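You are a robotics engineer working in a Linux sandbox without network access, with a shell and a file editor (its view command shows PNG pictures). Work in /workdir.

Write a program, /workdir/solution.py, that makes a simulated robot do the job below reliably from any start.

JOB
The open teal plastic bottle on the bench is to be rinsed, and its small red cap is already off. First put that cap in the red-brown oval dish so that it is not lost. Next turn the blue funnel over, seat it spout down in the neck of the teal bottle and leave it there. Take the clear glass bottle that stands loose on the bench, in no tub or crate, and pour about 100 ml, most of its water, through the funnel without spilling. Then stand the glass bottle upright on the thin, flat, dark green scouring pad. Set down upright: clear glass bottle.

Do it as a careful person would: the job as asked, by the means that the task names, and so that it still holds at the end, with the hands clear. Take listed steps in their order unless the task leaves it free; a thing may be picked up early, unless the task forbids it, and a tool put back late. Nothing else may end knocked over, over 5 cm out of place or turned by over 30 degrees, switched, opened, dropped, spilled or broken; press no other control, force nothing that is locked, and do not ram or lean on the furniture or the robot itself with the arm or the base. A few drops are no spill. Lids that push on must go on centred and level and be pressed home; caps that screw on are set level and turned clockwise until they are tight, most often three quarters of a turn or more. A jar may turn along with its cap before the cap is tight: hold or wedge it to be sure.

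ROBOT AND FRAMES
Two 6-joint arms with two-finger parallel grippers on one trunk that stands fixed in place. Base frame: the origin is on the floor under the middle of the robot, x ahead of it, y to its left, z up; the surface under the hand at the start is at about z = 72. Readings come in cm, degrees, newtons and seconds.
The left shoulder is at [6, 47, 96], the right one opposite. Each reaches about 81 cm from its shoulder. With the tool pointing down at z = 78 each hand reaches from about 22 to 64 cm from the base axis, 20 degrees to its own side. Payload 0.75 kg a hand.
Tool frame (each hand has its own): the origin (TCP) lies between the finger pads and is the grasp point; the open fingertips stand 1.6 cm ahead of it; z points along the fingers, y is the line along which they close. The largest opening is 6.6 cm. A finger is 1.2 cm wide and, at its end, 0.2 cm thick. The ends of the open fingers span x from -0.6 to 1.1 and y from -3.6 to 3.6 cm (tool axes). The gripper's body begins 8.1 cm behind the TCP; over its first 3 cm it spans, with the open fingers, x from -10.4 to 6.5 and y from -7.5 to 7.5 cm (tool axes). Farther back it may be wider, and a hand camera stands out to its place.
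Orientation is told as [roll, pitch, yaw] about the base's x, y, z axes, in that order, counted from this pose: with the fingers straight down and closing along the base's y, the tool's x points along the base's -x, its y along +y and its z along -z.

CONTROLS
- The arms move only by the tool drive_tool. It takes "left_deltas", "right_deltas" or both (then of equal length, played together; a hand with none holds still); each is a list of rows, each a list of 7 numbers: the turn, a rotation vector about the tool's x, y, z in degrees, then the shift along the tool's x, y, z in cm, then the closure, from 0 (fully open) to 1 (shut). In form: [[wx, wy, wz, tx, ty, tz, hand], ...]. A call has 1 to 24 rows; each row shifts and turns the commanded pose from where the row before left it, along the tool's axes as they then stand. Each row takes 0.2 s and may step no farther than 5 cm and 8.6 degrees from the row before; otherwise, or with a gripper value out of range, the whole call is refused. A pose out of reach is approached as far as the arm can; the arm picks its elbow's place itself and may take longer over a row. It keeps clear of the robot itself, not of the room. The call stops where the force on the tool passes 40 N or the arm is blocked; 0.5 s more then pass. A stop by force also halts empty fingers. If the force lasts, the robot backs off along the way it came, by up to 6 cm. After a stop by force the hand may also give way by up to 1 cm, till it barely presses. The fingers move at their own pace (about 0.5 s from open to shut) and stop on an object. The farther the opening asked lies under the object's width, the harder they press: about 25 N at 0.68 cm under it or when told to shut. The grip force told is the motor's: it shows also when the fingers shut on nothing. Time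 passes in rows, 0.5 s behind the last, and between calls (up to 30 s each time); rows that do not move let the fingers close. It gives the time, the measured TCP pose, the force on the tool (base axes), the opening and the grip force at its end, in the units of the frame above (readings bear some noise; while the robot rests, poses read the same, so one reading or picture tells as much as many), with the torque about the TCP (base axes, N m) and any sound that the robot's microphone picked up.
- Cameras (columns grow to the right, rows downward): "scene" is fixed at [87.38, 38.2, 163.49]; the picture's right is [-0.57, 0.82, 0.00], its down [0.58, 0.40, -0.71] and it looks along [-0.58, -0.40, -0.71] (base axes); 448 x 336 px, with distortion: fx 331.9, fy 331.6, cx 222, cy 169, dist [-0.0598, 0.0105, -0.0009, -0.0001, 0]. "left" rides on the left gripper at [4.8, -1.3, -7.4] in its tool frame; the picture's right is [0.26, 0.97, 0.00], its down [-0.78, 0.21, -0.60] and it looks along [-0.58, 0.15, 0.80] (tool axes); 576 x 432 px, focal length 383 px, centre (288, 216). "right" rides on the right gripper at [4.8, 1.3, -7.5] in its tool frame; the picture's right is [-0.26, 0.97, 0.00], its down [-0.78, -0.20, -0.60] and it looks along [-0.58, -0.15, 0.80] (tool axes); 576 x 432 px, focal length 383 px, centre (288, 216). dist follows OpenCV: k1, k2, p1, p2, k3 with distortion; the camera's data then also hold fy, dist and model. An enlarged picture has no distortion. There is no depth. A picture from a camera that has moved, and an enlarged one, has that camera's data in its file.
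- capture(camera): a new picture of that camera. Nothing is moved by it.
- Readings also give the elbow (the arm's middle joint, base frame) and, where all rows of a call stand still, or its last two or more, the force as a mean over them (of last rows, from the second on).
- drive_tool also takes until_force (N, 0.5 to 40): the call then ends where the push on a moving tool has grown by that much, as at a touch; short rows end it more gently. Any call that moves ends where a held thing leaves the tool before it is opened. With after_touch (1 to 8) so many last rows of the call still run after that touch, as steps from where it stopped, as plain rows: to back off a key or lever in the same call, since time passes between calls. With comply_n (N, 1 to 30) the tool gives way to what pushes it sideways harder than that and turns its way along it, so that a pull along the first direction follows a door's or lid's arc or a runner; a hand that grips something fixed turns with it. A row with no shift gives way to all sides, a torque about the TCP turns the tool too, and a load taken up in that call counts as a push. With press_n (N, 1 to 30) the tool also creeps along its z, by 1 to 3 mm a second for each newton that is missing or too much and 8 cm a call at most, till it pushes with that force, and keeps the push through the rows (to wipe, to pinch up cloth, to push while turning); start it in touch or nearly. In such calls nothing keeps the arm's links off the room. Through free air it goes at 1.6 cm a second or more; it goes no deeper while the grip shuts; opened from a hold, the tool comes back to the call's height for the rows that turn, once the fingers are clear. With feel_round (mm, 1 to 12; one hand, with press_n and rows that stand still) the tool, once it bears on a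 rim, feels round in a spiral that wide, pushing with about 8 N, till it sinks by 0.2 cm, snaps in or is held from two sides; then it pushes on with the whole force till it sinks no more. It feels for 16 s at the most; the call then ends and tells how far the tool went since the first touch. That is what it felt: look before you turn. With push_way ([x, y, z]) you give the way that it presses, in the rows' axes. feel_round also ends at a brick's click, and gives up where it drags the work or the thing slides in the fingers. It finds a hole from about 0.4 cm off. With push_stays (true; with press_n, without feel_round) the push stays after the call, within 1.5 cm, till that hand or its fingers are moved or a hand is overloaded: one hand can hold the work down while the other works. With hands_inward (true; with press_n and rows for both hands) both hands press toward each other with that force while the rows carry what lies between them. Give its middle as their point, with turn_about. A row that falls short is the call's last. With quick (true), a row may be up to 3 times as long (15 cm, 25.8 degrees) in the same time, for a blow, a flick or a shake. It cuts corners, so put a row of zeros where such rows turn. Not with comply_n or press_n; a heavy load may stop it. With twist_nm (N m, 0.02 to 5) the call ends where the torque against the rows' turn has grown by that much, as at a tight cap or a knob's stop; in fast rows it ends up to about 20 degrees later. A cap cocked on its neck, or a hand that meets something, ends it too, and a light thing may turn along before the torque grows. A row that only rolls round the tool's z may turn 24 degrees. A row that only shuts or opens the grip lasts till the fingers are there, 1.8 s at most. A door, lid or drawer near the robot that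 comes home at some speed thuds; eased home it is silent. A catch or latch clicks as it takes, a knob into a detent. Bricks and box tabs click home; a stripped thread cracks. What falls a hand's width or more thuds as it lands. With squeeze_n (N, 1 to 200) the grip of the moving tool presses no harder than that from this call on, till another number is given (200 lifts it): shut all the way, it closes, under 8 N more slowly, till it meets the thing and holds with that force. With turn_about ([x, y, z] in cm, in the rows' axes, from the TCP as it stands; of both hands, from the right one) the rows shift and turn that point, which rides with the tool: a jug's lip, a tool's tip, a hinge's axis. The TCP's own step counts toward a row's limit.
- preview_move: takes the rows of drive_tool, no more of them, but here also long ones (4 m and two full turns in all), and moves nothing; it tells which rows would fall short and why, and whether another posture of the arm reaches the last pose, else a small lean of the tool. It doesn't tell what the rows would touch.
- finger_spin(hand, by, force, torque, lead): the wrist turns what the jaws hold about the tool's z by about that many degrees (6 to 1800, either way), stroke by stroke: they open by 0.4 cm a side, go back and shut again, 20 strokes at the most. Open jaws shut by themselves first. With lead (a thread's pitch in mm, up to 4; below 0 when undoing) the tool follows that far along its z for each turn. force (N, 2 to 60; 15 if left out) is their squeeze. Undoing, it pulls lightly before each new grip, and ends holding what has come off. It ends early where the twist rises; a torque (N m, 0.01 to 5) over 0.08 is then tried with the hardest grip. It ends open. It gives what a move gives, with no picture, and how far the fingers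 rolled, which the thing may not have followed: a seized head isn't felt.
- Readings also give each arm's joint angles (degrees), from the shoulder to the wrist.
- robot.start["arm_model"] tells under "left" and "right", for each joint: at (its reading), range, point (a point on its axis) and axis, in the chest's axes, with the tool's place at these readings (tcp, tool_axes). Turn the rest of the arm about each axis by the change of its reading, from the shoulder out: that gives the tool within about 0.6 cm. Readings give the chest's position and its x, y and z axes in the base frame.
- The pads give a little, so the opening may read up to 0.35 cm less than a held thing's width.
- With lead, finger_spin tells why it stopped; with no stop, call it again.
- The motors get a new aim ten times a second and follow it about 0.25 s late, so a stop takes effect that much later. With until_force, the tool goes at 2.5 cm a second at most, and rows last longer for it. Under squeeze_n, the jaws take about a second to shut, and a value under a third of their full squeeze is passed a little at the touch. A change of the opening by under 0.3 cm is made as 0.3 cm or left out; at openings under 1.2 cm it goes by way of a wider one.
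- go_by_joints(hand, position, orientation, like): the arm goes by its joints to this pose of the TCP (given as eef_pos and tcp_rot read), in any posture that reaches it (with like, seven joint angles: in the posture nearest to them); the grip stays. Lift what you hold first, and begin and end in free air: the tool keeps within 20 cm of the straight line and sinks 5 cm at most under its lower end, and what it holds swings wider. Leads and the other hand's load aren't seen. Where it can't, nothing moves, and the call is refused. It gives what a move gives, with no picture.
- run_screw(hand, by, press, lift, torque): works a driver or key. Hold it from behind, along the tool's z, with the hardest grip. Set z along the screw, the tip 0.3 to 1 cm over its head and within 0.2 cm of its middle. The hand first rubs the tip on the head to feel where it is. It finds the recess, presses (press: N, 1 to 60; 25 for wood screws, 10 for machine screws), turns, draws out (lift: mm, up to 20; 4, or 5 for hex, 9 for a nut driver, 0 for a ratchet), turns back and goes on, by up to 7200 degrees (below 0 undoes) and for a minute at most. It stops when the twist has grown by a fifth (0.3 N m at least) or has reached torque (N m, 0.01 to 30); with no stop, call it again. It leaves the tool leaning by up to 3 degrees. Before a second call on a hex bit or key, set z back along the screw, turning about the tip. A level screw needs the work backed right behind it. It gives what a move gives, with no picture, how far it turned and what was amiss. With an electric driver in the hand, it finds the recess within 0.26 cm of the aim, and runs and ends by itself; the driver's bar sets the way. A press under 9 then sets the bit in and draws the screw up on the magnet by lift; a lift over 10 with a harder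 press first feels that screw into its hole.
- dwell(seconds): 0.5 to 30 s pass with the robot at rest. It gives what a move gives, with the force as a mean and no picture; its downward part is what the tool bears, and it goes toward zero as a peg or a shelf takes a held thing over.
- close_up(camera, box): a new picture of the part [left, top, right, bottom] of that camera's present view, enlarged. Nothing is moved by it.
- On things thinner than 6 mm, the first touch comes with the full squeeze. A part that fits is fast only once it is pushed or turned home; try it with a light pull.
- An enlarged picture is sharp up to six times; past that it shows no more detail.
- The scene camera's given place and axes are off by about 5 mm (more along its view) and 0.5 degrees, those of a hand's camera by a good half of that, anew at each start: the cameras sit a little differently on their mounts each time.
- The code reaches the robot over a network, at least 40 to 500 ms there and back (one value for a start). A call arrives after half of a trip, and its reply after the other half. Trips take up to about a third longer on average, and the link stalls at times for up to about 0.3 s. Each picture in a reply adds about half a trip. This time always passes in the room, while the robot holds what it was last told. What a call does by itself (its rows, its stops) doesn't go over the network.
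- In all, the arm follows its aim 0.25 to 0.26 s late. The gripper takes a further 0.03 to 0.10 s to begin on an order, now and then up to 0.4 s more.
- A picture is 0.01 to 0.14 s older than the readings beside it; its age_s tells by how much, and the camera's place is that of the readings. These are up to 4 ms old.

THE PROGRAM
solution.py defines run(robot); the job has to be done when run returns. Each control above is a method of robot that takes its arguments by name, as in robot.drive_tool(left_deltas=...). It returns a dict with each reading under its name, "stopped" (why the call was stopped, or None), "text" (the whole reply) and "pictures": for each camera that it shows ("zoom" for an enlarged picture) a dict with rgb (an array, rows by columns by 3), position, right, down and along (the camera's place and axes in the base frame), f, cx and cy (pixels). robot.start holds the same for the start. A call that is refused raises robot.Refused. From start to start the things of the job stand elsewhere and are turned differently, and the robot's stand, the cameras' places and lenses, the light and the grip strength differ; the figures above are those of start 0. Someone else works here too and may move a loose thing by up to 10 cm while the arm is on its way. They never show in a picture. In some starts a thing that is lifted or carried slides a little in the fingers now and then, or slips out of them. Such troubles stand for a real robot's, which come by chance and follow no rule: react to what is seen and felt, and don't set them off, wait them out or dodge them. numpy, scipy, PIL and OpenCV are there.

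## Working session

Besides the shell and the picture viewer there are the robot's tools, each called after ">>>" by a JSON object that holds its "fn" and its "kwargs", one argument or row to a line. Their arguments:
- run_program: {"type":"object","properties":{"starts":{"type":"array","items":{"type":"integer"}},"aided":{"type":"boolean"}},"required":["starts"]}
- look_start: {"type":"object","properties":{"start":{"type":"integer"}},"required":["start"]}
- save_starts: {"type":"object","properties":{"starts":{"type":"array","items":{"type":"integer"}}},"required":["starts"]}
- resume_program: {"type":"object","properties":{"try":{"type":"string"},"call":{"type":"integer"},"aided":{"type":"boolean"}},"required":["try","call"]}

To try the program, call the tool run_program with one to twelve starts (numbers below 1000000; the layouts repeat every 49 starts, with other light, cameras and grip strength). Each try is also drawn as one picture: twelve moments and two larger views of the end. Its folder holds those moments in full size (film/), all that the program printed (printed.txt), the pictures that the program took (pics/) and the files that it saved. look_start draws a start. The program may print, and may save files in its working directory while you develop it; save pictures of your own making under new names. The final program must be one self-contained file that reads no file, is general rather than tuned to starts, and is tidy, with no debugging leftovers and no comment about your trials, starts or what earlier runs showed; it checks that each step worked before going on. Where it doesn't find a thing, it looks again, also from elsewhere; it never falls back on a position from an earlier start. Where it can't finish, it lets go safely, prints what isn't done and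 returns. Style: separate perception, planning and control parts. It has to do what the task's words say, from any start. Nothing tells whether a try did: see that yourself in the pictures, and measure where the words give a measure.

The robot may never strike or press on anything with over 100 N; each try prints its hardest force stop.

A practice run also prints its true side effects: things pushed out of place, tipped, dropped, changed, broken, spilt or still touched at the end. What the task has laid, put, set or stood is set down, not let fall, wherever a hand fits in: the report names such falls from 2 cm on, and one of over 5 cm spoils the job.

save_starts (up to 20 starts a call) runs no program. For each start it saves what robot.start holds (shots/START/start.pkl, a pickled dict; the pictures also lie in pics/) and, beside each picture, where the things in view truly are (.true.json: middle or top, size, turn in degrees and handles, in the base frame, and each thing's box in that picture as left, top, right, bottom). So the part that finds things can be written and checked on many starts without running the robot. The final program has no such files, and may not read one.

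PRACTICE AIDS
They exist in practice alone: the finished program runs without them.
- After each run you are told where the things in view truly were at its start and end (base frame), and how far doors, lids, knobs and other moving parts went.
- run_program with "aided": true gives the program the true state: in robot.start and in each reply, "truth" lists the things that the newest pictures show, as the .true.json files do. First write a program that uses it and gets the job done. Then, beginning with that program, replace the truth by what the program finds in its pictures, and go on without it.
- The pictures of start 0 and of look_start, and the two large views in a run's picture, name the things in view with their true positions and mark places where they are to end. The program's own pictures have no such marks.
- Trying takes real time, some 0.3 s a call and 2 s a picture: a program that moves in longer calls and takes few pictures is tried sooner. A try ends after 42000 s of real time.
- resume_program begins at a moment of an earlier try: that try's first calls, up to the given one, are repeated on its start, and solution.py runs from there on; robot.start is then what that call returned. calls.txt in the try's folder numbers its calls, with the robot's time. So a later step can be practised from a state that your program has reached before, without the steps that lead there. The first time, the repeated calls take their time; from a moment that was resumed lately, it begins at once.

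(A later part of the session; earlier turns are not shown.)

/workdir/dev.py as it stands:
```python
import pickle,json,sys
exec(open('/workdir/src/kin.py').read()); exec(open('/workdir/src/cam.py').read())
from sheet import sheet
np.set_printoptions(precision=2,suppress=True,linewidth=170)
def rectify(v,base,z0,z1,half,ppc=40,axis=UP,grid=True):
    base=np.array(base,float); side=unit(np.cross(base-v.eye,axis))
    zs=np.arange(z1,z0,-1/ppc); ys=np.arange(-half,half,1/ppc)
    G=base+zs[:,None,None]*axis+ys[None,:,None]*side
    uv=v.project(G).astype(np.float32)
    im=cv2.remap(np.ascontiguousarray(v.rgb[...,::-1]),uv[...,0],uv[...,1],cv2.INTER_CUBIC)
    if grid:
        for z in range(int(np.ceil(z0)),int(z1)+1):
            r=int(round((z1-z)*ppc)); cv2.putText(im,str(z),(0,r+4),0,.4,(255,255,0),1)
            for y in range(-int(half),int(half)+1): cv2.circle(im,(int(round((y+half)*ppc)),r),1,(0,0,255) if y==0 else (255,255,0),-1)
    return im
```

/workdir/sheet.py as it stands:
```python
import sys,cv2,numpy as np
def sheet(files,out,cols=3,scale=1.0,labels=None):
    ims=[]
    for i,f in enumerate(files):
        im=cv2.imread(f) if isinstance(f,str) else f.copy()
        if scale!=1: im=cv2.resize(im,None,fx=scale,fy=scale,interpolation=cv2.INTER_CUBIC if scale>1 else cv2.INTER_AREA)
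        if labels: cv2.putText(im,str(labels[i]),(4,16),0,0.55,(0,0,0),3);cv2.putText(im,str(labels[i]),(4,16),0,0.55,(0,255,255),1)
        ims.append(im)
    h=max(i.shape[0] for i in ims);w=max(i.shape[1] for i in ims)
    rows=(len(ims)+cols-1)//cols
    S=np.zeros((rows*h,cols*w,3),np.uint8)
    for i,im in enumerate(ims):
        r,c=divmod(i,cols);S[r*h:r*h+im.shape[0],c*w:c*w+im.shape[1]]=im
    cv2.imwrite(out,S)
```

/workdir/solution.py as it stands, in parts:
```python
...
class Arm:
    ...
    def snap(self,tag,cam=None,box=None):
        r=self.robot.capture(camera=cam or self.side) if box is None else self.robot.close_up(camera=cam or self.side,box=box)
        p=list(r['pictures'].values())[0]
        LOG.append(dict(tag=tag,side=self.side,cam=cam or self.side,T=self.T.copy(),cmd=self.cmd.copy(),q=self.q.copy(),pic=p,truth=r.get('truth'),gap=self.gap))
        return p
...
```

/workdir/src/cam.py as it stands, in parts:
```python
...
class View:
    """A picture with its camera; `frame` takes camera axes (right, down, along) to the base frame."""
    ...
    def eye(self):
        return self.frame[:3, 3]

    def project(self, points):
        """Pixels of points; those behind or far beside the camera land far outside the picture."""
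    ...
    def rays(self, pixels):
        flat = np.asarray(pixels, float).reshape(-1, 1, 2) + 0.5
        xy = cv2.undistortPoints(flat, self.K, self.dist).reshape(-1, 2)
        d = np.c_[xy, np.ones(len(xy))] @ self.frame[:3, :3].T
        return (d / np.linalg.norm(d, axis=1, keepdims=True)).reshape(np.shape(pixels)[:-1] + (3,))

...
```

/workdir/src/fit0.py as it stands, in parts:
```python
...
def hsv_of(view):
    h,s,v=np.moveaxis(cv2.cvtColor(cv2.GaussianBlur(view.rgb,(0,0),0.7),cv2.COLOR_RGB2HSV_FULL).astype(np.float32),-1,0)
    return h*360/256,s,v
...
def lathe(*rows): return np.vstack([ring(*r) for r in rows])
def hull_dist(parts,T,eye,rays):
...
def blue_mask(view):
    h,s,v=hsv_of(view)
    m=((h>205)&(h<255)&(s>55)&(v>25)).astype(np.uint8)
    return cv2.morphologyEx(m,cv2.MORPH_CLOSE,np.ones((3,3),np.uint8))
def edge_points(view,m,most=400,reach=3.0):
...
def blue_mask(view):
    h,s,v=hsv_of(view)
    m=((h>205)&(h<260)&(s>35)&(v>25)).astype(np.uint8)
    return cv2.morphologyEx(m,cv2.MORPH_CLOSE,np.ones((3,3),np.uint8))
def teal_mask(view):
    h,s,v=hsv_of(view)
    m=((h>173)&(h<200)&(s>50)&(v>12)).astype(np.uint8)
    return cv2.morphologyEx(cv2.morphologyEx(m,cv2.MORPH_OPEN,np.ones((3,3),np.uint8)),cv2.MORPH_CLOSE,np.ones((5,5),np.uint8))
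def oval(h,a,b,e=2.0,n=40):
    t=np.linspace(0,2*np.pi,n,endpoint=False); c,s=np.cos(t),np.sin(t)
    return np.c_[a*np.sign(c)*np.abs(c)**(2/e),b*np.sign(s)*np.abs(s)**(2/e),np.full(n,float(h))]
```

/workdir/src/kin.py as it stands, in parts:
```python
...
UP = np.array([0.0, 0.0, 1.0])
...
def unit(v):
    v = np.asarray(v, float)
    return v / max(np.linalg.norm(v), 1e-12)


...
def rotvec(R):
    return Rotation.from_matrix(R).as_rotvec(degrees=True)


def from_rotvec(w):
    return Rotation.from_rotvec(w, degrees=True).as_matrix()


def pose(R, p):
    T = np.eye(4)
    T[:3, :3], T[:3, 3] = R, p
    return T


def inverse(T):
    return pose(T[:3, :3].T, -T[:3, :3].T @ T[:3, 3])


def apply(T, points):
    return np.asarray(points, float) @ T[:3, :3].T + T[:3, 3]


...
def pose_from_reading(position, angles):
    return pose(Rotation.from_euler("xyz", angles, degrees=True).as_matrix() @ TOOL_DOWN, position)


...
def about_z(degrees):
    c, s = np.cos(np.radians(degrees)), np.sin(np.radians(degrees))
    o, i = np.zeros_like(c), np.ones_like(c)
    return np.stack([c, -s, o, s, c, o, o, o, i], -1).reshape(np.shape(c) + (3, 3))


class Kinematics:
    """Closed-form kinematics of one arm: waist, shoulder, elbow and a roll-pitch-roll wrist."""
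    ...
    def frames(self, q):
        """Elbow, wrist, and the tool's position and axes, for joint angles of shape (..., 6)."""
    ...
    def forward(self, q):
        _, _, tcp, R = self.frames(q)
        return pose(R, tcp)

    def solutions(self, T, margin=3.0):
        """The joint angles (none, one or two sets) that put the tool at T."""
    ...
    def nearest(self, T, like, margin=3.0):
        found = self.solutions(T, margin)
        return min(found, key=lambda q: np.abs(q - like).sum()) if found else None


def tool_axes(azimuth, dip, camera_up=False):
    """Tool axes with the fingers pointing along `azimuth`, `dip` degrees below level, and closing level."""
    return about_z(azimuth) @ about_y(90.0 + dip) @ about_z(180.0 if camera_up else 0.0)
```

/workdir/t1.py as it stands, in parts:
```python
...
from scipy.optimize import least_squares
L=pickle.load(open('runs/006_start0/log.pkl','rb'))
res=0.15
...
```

View /workdir/tmp/a.png

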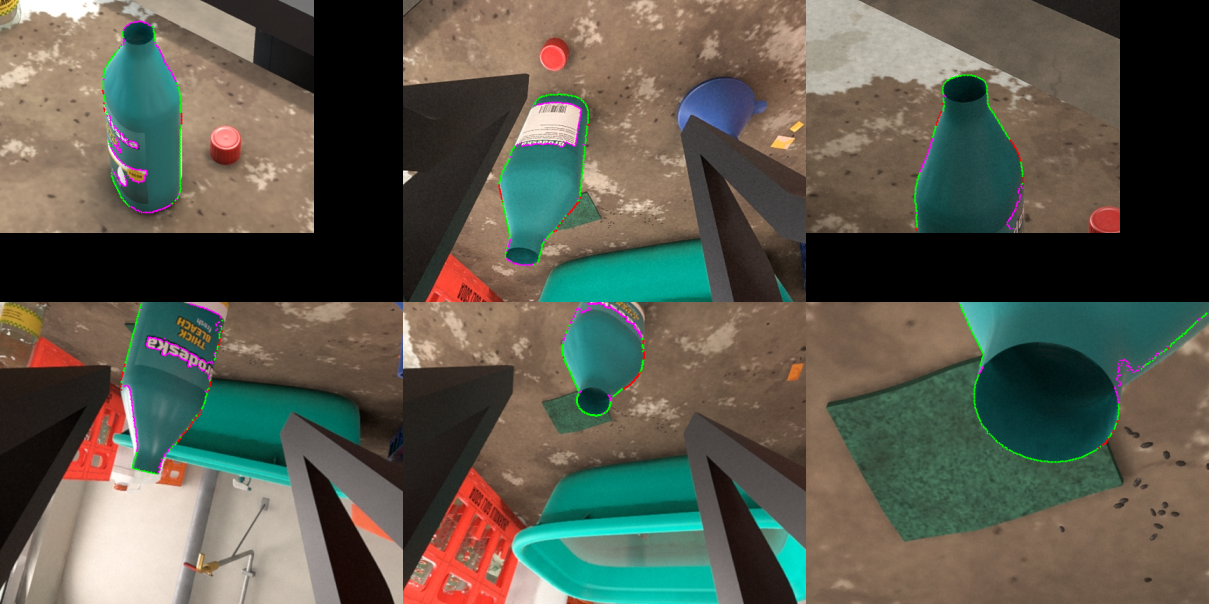

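```bash
cd /workdir; cat > t3.py <<'E'
from dev import *
exec(open('src/fit0.py').read().replace("h>173","h>166"))
L=pickle.load(open('runs/006_start0/log.pkl','rb'))
def load(p):
    d=json.load(open(p+'.json')); d['rgb']=cv2.imread(p+'.png')[...,::-1]; return View(d)
M=pickle.load(open('runs/007_start16/log.pkl','rb'))
V=[load('runs/005_start0/pics/002_zoom'),View(L[7]['pic']),View(M[1]['pic']),View(M[5]['pic']),View(M[7]['pic']),View(M[8]['pic'])]
B=[pose(about_z(60.),[40.2,-.2,72])]*2+[pose(about_z(-157.),[51.7,3,72])]*4
C=[]
for i,(v,b) in enumerate(zip(V,B)):
    m=teal_mask(v)
    if i==3: h,s,_=hsv_of(v); m&=(h>174)
    n,lab,st,cen=cv2.connectedComponentsWithStats(m); 
    k=1+np.argmin(np.linalg.norm(cen[1:]-v.project(b[:3,3]+[0,0,20]),axis=1)+1000*(st[1:,4]<2000))
    C.append(edge_points(v,(lab==k).astype(np.uint8)))
Rs=[v.rays(c) for v,c in zip(V,C)]
def parts(p): 
    mid=oval(p[2],p[3],p[4],p[0])
    return [np.vstack([oval(0,4.1,3.2,p[0]),oval(0.8,4.4,3.5,p[0]),oval(p[1],4.4,3.5,p[0]),mid,oval(p[8],p[9],p[9])]),lathe((p[8],p[9]),(p[5],p[6])),lathe((p[5],p[6]),(p[7],p[6]))]
NP=10
def f(x,split=False):
    P=parts(x[:NP]); o=[]
    for i,v in enumerate(V):
        y=x[NP+5*i:NP+5+5*i]; T=pose(from_rotvec([y[3],y[4],0])@B[i][:3,:3],B[i][:3,3]+y[:3]+[0,0,20])@pose(np.eye(3),[0,0,-20])
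        o.append(hull_dist(P,T,v.eye,Rs[i])*v.f)
    if split: return o
    return np.concatenate(o+[x[NP:]/np.r_[[.3]*5,1,1,1,2,2,[.3]*5,[2,2,2,3,3]*3]])
def g(x):
    e=f(x); n=5*len(V); r=e[:-n]; s=np.where(r<0,min(sc,2),sc)
    return np.r_[np.sign(r)*np.sqrt(s**2*np.log1p((r/s)**2))*0.3,e[-n:],(x[-5:]-x[-10:-5])*30,(x[:NP]-x0[:NP])/w]
x=x0=np.r_[2.4,16.0,18.0,4.0,3.25,23.7,1.48,25.2,22.5,1.8,np.zeros(5*len(V))]
for sc,w in ((50,.01),(20,.01),(8,.05),(3,.3),(1,.5)): x=least_squares(g,x,max_nfev=25).x
print(x[:NP].round(3)); print(x[NP:].reshape(-1,5))
print([ (np.median(np.abs(e)).round(2),np.mean(np.abs(e)<1.5).round(2)) for e in f(x,True)])
E
python3 t3.py
```

```text
[ 2.6  16.41 17.92  3.74  3.1  23.08  1.51 24.53 22.32  1.73]
[[ 0.45 -0.1  -0.24 -0.1  -0.25]
 [ 0.51  0.67 -1.46  0.94  0.92]
 [ 0.21  0.36 -0.57  0.11  0.12]
 [-1.22 -1.66 -0.34  0.63 -0.17]
 [ 0.5   0.61 -0.31  1.81 -0.72]
 [ 0.48  0.58 -0.3   1.8  -0.72]]
[(np.float64(0.8), np.float64(0.63)), (np.float64(0.73), np.float64(0.66)), (np.float64(0.51), np.float64(0.78)), (np.float64(2.71), np.float64(0.42)), (np.float64(0.82), np.float64(0.65)), (np.float64(0.44), np.float64(0.81))]
```

```bash
cd /workdir
cat > src/arm.py <<'E'
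class Stopped(Exception):
    """A move was cut short by the robot."""


class Arm:
    """One arm: follows paths by rows, and trims out the sag and stiction that its readings show."""

    STICTION = np.array([0.25, 0.6, 0.45, 0.8, 0.3, 0.3])  # degrees a joint trails its command
    OPENING = 6.6

    def __init__(self, robot, side):
        self.robot, self.side = robot, side
        self.kin = Kinematics(robot.start["arm_model"][side], np.array(robot.start["chest position"]))
        self._read(robot.start)
        self.command = self.pose.copy()
        self.closure = 0.0
        self.last_way = np.zeros(6)
        self.home = self.q.copy()

    def _read(self, reply):
        self.pose = pose_from_reading(reply[self.side + "_eef_pos"], reply[self.side + "_tcp_rot"])
        self.q = np.array(reply[self.side + "_joint angles"])[Kinematics.JOINTS]
        self.gap = reply[self.side + "_finger_gap"]
        self.force = np.array(reply[self.side + "_ft_force"])
        self.time = reply["time"]

    def _drive(self, poses, closures=None, **options):
        rows, before = [], self.command
        for k, T in enumerate(poses):
            step, before = inverse(before) @ T, T
            closure = self.closure if closures is None else closures[k]
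            rows.append([float(a) for a in (*rotvec(step[:3, :3]), *step[:3, 3], closure)])
        for k in range(0, len(rows), 24):
            was = self.q
            reply = self.robot.drive_tool(**{self.side + "_deltas": rows[k:k + 24]}, **options)
            self._read(reply)
            last = min(k + 24, len(rows)) - 1
            self.command, self.closure = poses[last], rows[last][6]
            self.last_way = np.where(np.abs(self.q - was) > 0.15, np.sign(self.q - was), self.last_way)
            if reply["stopped"]:
                self.command = self.pose.copy()
                raise Stopped(reply["stopped"])

    def _commanded_joints(self):
        q = self.kin.nearest(self.command, self.q, margin=-20.0)
        return self.q if q is None or np.abs(q - self.q).max() > 12 else q

    def _rows_between(self, a, b, speed):
        """Poses along a straight line in joint space, at most `speed` cm and 2.2 * `speed` degrees apart."""
        fine = np.linspace(a, b, 2 + int(np.abs(b - a).max() / 0.5))
        _, _, tcp, R = self.kin.frames(fine)
        shift = np.linalg.norm(np.diff(tcp, axis=0), axis=1)
        twist = np.degrees(np.linalg.norm(np.diff(R, axis=0), axis=(1, 2)) / np.sqrt(2))
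        joint = np.abs(np.diff(fine, axis=0)).max(axis=1)
        return fine, np.maximum(np.maximum(shift, twist / 2.2), joint / 2.5) / speed

    def follow(self, path, speed=3.0, **options):
        """Run through joint-space waypoints without regard to the last millimetres."""
        points, cost, a = [self._commanded_joints()], [0.0], self._commanded_joints()
        for b in path:
            fine, steps = self._rows_between(a, b, speed)
            points.extend(fine[1:])
            cost.extend(cost[-1] + np.cumsum(steps + 1e-6))
            a = b
        marks = np.linspace(0, cost[-1], int(np.ceil(cost[-1])) + 1)[1:]
        joints = np.stack([np.interp(marks, cost, column) for column in np.transpose(points)], -1)
        self._drive([self.kin.forward(q) for q in joints], **options)

    def _trimmed_step(self, T, speed, **options):
        goal = self.kin.nearest(T, self.q, margin=0.0)
        if goal is None or np.abs(goal - self.q).max() > 60:
            raise Stopped("out of reach")
        need = goal - self.q
        way = np.where(np.abs(need) > 0.12, np.sign(need), self.last_way)
        lead = self._commanded_joints() - self.q + self.STICTION * (way - self.last_way)
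        self.last_way = way
        self.follow([goal + np.clip(lead, -5, 5)], speed, **options)

    def glide(self, T, stride=2.0, speed=1.5, within=0.15, **options):
        """Go straight to T, by the readings and not just by the command."""
        for between in straight(self.pose, T, stride):
            self._trimmed_step(between, speed, **options)
        for _ in range(5):
            shift, twist = distance(self.pose, T)
            if shift < within and twist < 6 * within:
                break
            self._trimmed_step(T, speed, **options)

    def set_opening(self, width, **options):
        self._drive([self.command], [float(np.clip(1 - width / self.OPENING, 0, 1))], **options)

    def wait(self, seconds):
        self._drive([self.command] * max(1, round(seconds / 0.2)))
E
cat >> src/kin.py <<'E'


def distance(A, B):
    """How far two poses lie apart, in cm and in degrees."""
    return np.linalg.norm(A[:3, 3] - B[:3, 3]), np.linalg.norm(rotvec(A[:3, :3].T @ B[:3, :3]))


def straight(A, B, stride):
    """Poses from just after A up to B, about `stride` cm or 3 * `stride` degrees apart."""
    shift, twist = distance(A, B)
    n = max(1, int(np.ceil(max(shift, twist / 3) / stride)))
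    w = rotvec(A[:3, :3].T @ B[:3, :3])
    return [pose(A[:3, :3] @ from_rotvec(w * k / n), A[:3, 3] + (B[:3, 3] - A[:3, 3]) * k / n) for k in range(1, n + 1)]
E
cat > src/exp2.py <<'E'
import pickle
np.set_printoptions(precision=2,suppress=True,linewidth=200)
LOG=[]
def snap(A,tag,cam=None,box=None):
    r=A.robot.capture(camera=cam or A.side) if box is None else A.robot.close_up(camera=cam or A.side,box=box)
    p=list(r['pictures'].values())[0]
    LOG.append(dict(tag=tag,side=A.side,cam=cam or A.side,T=A.pose.copy(),q=A.q.copy(),pic=p,truth=r.get('truth'),gap=A.gap))
    return View(p)
def scene_box(robot,X,half):
    v=View(robot.start['pictures']['scene']); u,w=v.project(np.array(X,float)); h=half*v.f/np.linalg.norm(v.eye-X)
    return [int(max(0,u-h*4/3)),int(max(0,w-h)),int(min(448,u+h*4/3)),int(min(336,w+h))]
def dump(): pickle.dump(LOG,open('log.pkl','wb'))
def azim(A,X): return np.degrees(np.arctan2(X[1]-A.kin.shoulder[1],X[0]-A.kin.shoulder[0]))
FUN=[lathe((0,5.75),(0.25,5.75),(7.45,0.83)),lathe((7.45,0.83),(12.5,0.57))]
FUNTOP=[lathe((4,3.19),(7.45,0.83)),lathe((7.45,0.83),(12.5,0.57))]
TEAL=[np.vstack([oval(0.,4.1,3.2,2.6),oval(0.8,4.4,3.5,2.6),oval(16.4,4.4,3.5,2.6),oval(17.9,3.75,3.1,2.6),oval(22.3,1.73,1.73)]),lathe((22.3,1.73),(23.1,1.51)),lathe((23.1,1.51),(24.5,1.51))]
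def fit(v,mask,parts,T0,pivot,sp=2.0,sr=3.0):
    n,lab,st,cen=cv2.connectedComponentsWithStats(mask)
    ys,xs=np.nonzero(mask); pick=np.random.default_rng(0).choice(len(ys),min(len(ys),3000),replace=False)
    d=hull_dist(parts,T0,v.eye,v.rays(np.c_[xs[pick],ys[pick]]))*np.linalg.norm(apply(T0,[0,0,pivot])-v.eye)
    ids=[k for k in range(1,n) if st[k,4]>150 and (lab[ys[pick],xs[pick]]==k).any() and np.median(d[lab[ys[pick],xs[pick]]==k])<2.5]
    rays=v.rays(edge_points(v,np.isin(lab,ids).astype(np.uint8)))
    P=pose(np.eye(3),[0,0,pivot])
    mk=lambda x: T0@P@pose(from_rotvec([x[3],x[4],0]),x[:3])@inverse(P)
    def g(x):
        r=hull_dist(parts,mk(x),v.eye,rays)*v.f; s=np.where(r<0,min(sc,max(2,sc/3)),sc)
        return np.r_[np.sign(r)*np.sqrt(s**2*np.log1p((r/s)**2))*0.3/max(1,sc/3),x[:3]/sp,x[3:]/sr]
    x=np.zeros(5)
    for sc in (60,20,8,3,1): x=least_squares(g,x,max_nfev=12).x
    e=hull_dist(parts,mk(x),v.eye,rays)*v.f
    return mk(x),np.mean(np.abs(e)<1.5)
E
cat > src/e4.py <<'E'
def run(robot):
    tr={t['name']:t for t in robot.start['truth']}
    L=Arm(robot,'left'); HG=8.8; DIP=10
    f=np.array(tr['funnel']['centre']); f[2]=72; f-=about_z(tr['funnel']['yaw'])[:,0]
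    t=np.array(tr['thick bleach bottle']['centre']); t[2]=72; TT=pose(about_z(tr['thick bleach bottle']['yaw']),t)
    az=azim(L,f); R=tool_axes(az,DIP); F=pose(np.eye(3),f)
    P=f+[0,0,HG]
    L.follow([L.kin.nearest(pose(tool_axes(az,30),P-10*R[:,2]+[0,0,14]),L.q),L.kin.nearest(pose(R,P-6*R[:,2]+[0,0,2]),np.zeros(6))])
    for back in (6,3,0):
        G=F@pose(R,[0,0,HG]-back*R[:,2]); t0=L.time; L.glide(G); print('glide',distance(L.pose,G),L.time-t0,L._commanded_joints()-L.q)
        F,a=fit(snap(L,'f'),blue_mask(View(LOG[-1]['pic'])),FUNTOP,F,9)
        F=pose(from_rotvec(np.degrees(np.cross(UP,F[:3,2]))),F[:3,3])
        print('funnel',F[:3,3],F[:3,2],a,'in tool',apply(inverse(L.pose)@F,[0,0,HG]),(inverse(L.pose)@F)[:3,2])
    L.glide(F@pose(R,[0,0,HG])); 
    L.set_opening(0); print('gap',L.gap)
    H=inverse(L.pose)@F
    def inhand(tag,H):
        F,a=fit(snap(L,tag),blue_mask(View(LOG[-1]['pic'])),FUNTOP,L.pose@H,9,.5); H=inverse(L.pose)@F
        print(tag,a,apply(H,[0,0,HG]),H[:3,2],L.gap); return H
    H=inhand('shut',H)
    L.follow([L.kin.nearest(T,L.q) for T in straight(L.pose,pose(L.pose[:3,:3],L.pose[:3,3]+[0,0,14]),3)],1.5)
    H=inhand('up',H)
    neck=t+[0,0,24.5]; best=None
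    for off in (-50,-40,-30,-20,20,30,40,50):
        R2=tool_axes(azim(L,t)+off,-DIP,True)
        for q in L.kin.solutions(pose(R2,neck+[0,0,7.5]),8):
            q2=L.kin.nearest(pose(R2,neck+[0,0,1.5]),q,8); print(off,q,q2)
            if q2 is not None and np.abs(q2-q).max()<40 and abs(q2[4])>18 and (best is None or np.abs(q-L.q).sum()<best[0]): best=(np.abs(q-L.q).sum(),q,R2)
    _,q,R2=best; print('chosen',q)
    qa=L.kin.nearest(pose(R2,neck+[0,0,14]),q)
    qm=L.kin.nearest(pose(L.pose[:3,:3],L.pose[:3,3]+[0,0,20]),L.q)
    L.follow([qm,qa,q],2.5); print(L.q)
    H=inhand('flip',H)
    def tipgoal(TT,h):
        F=L.pose@H; 
        Rn=from_rotvec(np.degrees(np.cross(-F[:3,2],UP)))@L.pose[:3,:3]
        return pose(Rn,apply(TT,[0,0,24.5])+[0,0,h]-Rn@apply(H,[0,0,12.5]))
    for h in (3,1.0):
        L.glide(tipgoal(TT,h))
        v=snap(L,'over'); TT,a=fit(v,teal_mask(v),TEAL,TT,24.5); print('teal',apply(TT,[0,0,24.5]),TT[:3,2],a,'tip',apply(L.pose@H,[0,0,12.5]))
        snap(L,'over','scene',scene_box(robot,neck+[0,0,5],11))
    L.glide(tipgoal(TT,-2.0),stride=1.0); snap(L,'in'); snap(L,'in','scene',scene_box(robot,neck+[0,0,5],11)); print(L.force)
    for w in (1.7,2.2,2.8,3.4,4.0):
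        L.set_opening(w); 
        if w in (2.2,3.4): snap(L,f'w{w}')
    snap(L,'w4')
    L.glide(pose(L.pose[:3,:3],L.pose[:3,3]-[0,0,1.2]),stride=0.6); snap(L,'low')
    for w in (4.6,5.2,5.8,6.6): L.set_opening(w)
    snap(L,'open'); snap(L,'open','scene',scene_box(robot,neck+[0,0,5],11))
    d=unit(L.pose[:3,2]*[1,1,0])
    L.glide(pose(L.pose[:3,:3],L.pose[:3,3]-9*d))
    snap(L,'out'); snap(L,'out','scene',scene_box(robot,neck+[0,0,5],11))
    print([x for x in LOG[-1]['truth'] if x['name']=='funnel'])
    dump()
E
sed -i 's/h>173/h>166/' src/fit0.py
cat src/kin.py src/cam.py src/fit0.py src/arm.py src/exp2.py src/e4.py > solution.py
```

```text
(no output)
```

>>> {"fn": "run_program", "kwargs": {
  "starts": [16],
  "aided": true
}}

```text
start 16: the program crashed; ended at 46 s after 39 calls; force stops 0; side effects: none; picture: runs/010_start16/film.png
truly, at the start (base frame, cm): lid middle [37.0, 5.0, 73.4], turned -90.0 degrees; soap dish middle [32.0, 19.5, 73.5], turned 15.0 degrees; funnel middle [55.2, 22.7, 78.2], turned -68.0 degrees; thick bleach bottle middle [51.7, 3.0, 85.1], turned -157.0 degrees; dirty bottle middle [50.5, -32.2, 83.4], turned 0.0 degrees; scouring pad middle [66.1, -13.7, 72.3], its own corners [[62.5, -6.5, 72.3], [60.7, -18.9, 72.3], [69.4, -20.7, 72.5], [71.1, -8.3, 72.3]], 100% lying open
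truly, at the end (base frame, cm): lid middle [37.0, 5.0, 73.4], turned -90.0 degrees; soap dish middle [32.0, 19.5, 73.5], turned 15.0 degrees; funnel middle [55.2, 22.7, 78.2], turned -68.0 degrees; thick bleach bottle middle [51.7, 3.0, 85.1], turned -157.0 degrees; dirty bottle middle [50.5, -32.2, 83.4], turned 0.0 degrees; scouring pad middle [66.1, -13.7, 72.3], its own corners [[62.5, -6.5, 72.3], [60.7, -18.9, 72.3], [69.4, -20.7, 72.5], [71.1, -8.3, 72.3]], 100% lying open
 79.28  -61.84  -65.64 -128.63] [  29.26   46.51   79.9   -59.24  -69.17 -135.39]
-30 [ 31.95  35.64  87.47 129.64  58.77  40.91] [ 31.95  42.58  88.06 132.75  63.74  34.45]
-30 [  31.95   35.64   87.47  -50.36  -58.77 -139.09] [  31.95   42.58   88.06  -47.25  -63.74 -145.55]
-20 [ 35.4   32.53  93.32 144.03  53.15  28.91] [ 35.4   39.79  93.9  146.98  59.61  23.58]
-20 [  35.4    32.53   93.32  -35.97  -53.15 -151.09] [  35.4    39.79   93.9   -33.02  -59.61 -156.42]
20 [  52.42   32.53   93.32 -144.03   53.15  -28.91] [  52.42   39.79   93.9  -146.98   59.61  -23.58]
20 [ 52.42  32.53  93.32  35.97 -53.15 151.09] [ 52.42  39.79  93.9   33.02 -59.61 156.42]
30 [  55.87   35.64   87.47 -129.64   58.77  -40.91] [  55.87   42.58   88.06 -132.75   63.74  -34.45]
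30 [ 55.87  35.64  87.47  50.36 -58.77 139.09] [ 55.87  42.58  88.06  47.25 -63.74 145.55]
40 [  58.55   39.96   79.28 -118.16   65.64  -51.37] [  58.55   46.51   79.9  -120.76   69.17  -44.61]
40 [ 58.55  39.96  79.28  61.84 -65.64 128.63] [ 58.55  46.51  79.9   59.24 -69.17 135.39]
50 [  60.43   45.59   68.45 -109.42   73.28  -61.  ] [  60.43   51.73   69.13 -111.2    75.65  -54.36]
50 [ 60.43  45.59  68.45  70.58 -73.28 119.  ] [ 60.43  51.73  69.13  68.8  -75.65 125.64]
chosen [  35.4    32.53   93.32  -35.97  -53.15 -151.09]
[  35.3   31.9   93.2  -35.8  -53.2 -151.1]
flip 0.09917355371900827 [-1.1   1.89 -1.5 ] [-0.98  0.17 -0.06] 0.0
Traceback (most recent call last):
  File "solution.py", line 422, in run
    v=snap(L,'over'); TT,a=fit(v,teal_mask(v),TEAL,TT,24.5); print('teal',apply(TT,[0,0,24.5]),TT[:3,2],a,'tip',apply(L.pose@H,[0,0,12.5]))
                           ~~~^^^^^^^^^^^^^^^^^^^^^^^^^^^^^
  File "solution.py", line 373, in fit
    rays=v.rays(edge_points(v,np.isin(lab,ids).astype(np.uint8)))
                ~~~~~~~~~~~^^^^^^^^^^^^^^^^^^^^^^^^^^^^^^^^^^^^^
  File "solution.py", line 237, in edge_points
    c=np.vstack([a[:,0] for a in cs])
ValueError: need at least one array to concatenate
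```

```bash
cd /workdir; ls src runs; cat runs/010_start16/printed.txt | cut -c1-250 | head -60; ls runs/010_start16/pics
```

```text
runs:
002_start1
005_start0
006_start0
007_start16
008_start16
009_start16
010_start16

src:
arm.py
cam.py
e1.py
e2.py
e3.py
e4.py
exp2.py
exp_common.py
fit0.py
kin.py
glide (np.float64(0.4094597552675184), np.float64(1.325497153697937)) 6.0 [-0.4  -1.23 -0.49 -0.21  0.01 -1.  ]
funnel [53.83 20.56 71.52] [-0.02  0.03  1.  ] 0.6715686274509803 in tool [ 0.43 -2.54  6.24] [-0.98  0.02 -0.2 ]
glide (np.float64(0.12815530863296443), np.float64(0.2635913253836085)) 3.0 [ 0.1   0.51 -0.33  0.41  0.09 -0.86]
funnel [50.57 23.09 72.44] [ 0.02 -0.07  1.  ] 0.12568306010928962 in tool [-0.32  0.21 -0.57] [-0.99 -0.07 -0.1 ]
glide (np.float64(0.456986975490928), np.float64(1.2212536969055636)) 5.700000000000001 [-0.35  0.78 -0.45 -0.48 -0.1  -0.4 ]
funnel [50.85 24.19 72.83] [ 0.04 -0.19  0.98] 0.0989010989010989 in tool [-0.38  0.78  0.24] [-0.99 -0.09 -0.1 ]
gap 0.0
shut 0.13175675675675674 [-0.63  1.17 -0.49] [-0.99  0.11 -0.12] 0.0
up 0.20108695652173914 [-0.48  1.13 -0.47] [-0.97  0.21 -0.12] 0.0
-50 [ 27.39  45.59  68.45 109.42  73.28  61.  ] [ 27.39  51.73  69.13 111.2   75.65  54.36]
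-50 [  27.39   45.59   68.45  -70.58  -73.28 -119.  ] [  27.39   51.73   69.13  -68.8   -75.65 -125.64]
-40 [ 29.26  39.96  79.28 118.16  65.64  51.37] [ 29.26  46.51  79.9  120.76  69.17  44.61]
-40 [  29.26   39.96   79.28  -61.84  -65.64 -128.63] [  29.26   46.51   79.9   -59.24  -69.17 -135.39]
-30 [ 31.95  35.64  87.47 129.64  58.77  40.91] [ 31.95  42.58  88.06 132.75  63.74  34.45]
-30 [  31.95   35.64   87.47  -50.36  -58.77 -139.09] [  31.95   42.58   88.06  -47.25  -63.74 -145.55]
-20 [ 35.4   32.53  93.32 144.03  53.15  28.91] [ 35.4   39.79  93.9  146.98  59.61  23.58]
-20 [  35.4    32.53   93.32  -35.97  -53.15 -151.09] [  35.4    39.79   93.9   -33.02  -59.61 -156.42]
20 [  52.42   32.53   93.32 -144.03   53.15  -28.91] [  52.42   39.79   93.9  -146.98   59.61  -23.58]
20 [ 52.42  32.53  93.32  35.97 -53.15 151.09] [ 52.42  39.79  93.9   33.02 -59.61 156.42]
30 [  55.87   35.64   87.47 -129.64   58.77  -40.91] [  55.87   42.58   88.06 -132.75   63.74  -34.45]
30 [ 55.87  35.64  87.47  50.36 -58.77 139.09] [ 55.87  42.58  88.06  47.25 -63.74 145.55]
40 [  58.55   39.96   79.28 -118.16   65.64  -51.37] [  58.55   46.51   79.9  -120.76   69.17  -44.61]
40 [ 58.55  39.96  79.28  61.84 -65.64 128.63] [ 58.55  46.51  79.9   59.24 -69.17 135.39]
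50 [  60.43   45.59   68.45 -109.42   73.28  -61.  ] [  60.43   51.73   69.13 -111.2    75.65  -54.36]
50 [ 60.43  45.59  68.45  70.58 -73.28 119.  ] [ 60.43  51.73  69.13  68.8  -75.65 125.64]
chosen [  35.4    32.53   93.32  -35.97  -53.15 -151.09]
[  35.3   31.9   93.2  -35.8  -53.2 -151.1]
flip 0.09917355371900827 [-1.1   1.89 -1.5 ] [-0.98  0.17 -0.06] 0.0
Traceback (most recent call last):
  File "solution.py", line 422, in run
    v=snap(L,'over'); TT,a=fit(v,teal_mask(v),TEAL,TT,24.5); print('teal',apply(TT,[0,0,24.5]),TT[:3,2],a,'tip',apply(L.pose@H,[0,0,12.5]))
                           ~~~^^^^^^^^^^^^^^^^^^^^^^^^^^^^^
  File "solution.py", line 373, in fit
    rays=v.rays(edge_points(v,np.isin(lab,ids).astype(np.uint8)))
                ~~~~~~~~~~~^^^^^^^^^^^^^^^^^^^^^^^^^^^^^^^^^^^^^
  File "solution.py", line 237, in edge_points
    c=np.vstack([a[:,0] for a in cs])
ValueError: need at least one array to concatenate
000_left.json
000_left.png
000_right.json
000_right.png
000_scene.json
000_scene.png
012_left.json
012_left.png
016_left.json
016_left.png
024_left.json
024_left.png
035_left.json
035_left.png
037_left.json
037_left.png
042_left.json
042_left.png
046_left.json
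046_left.png
```

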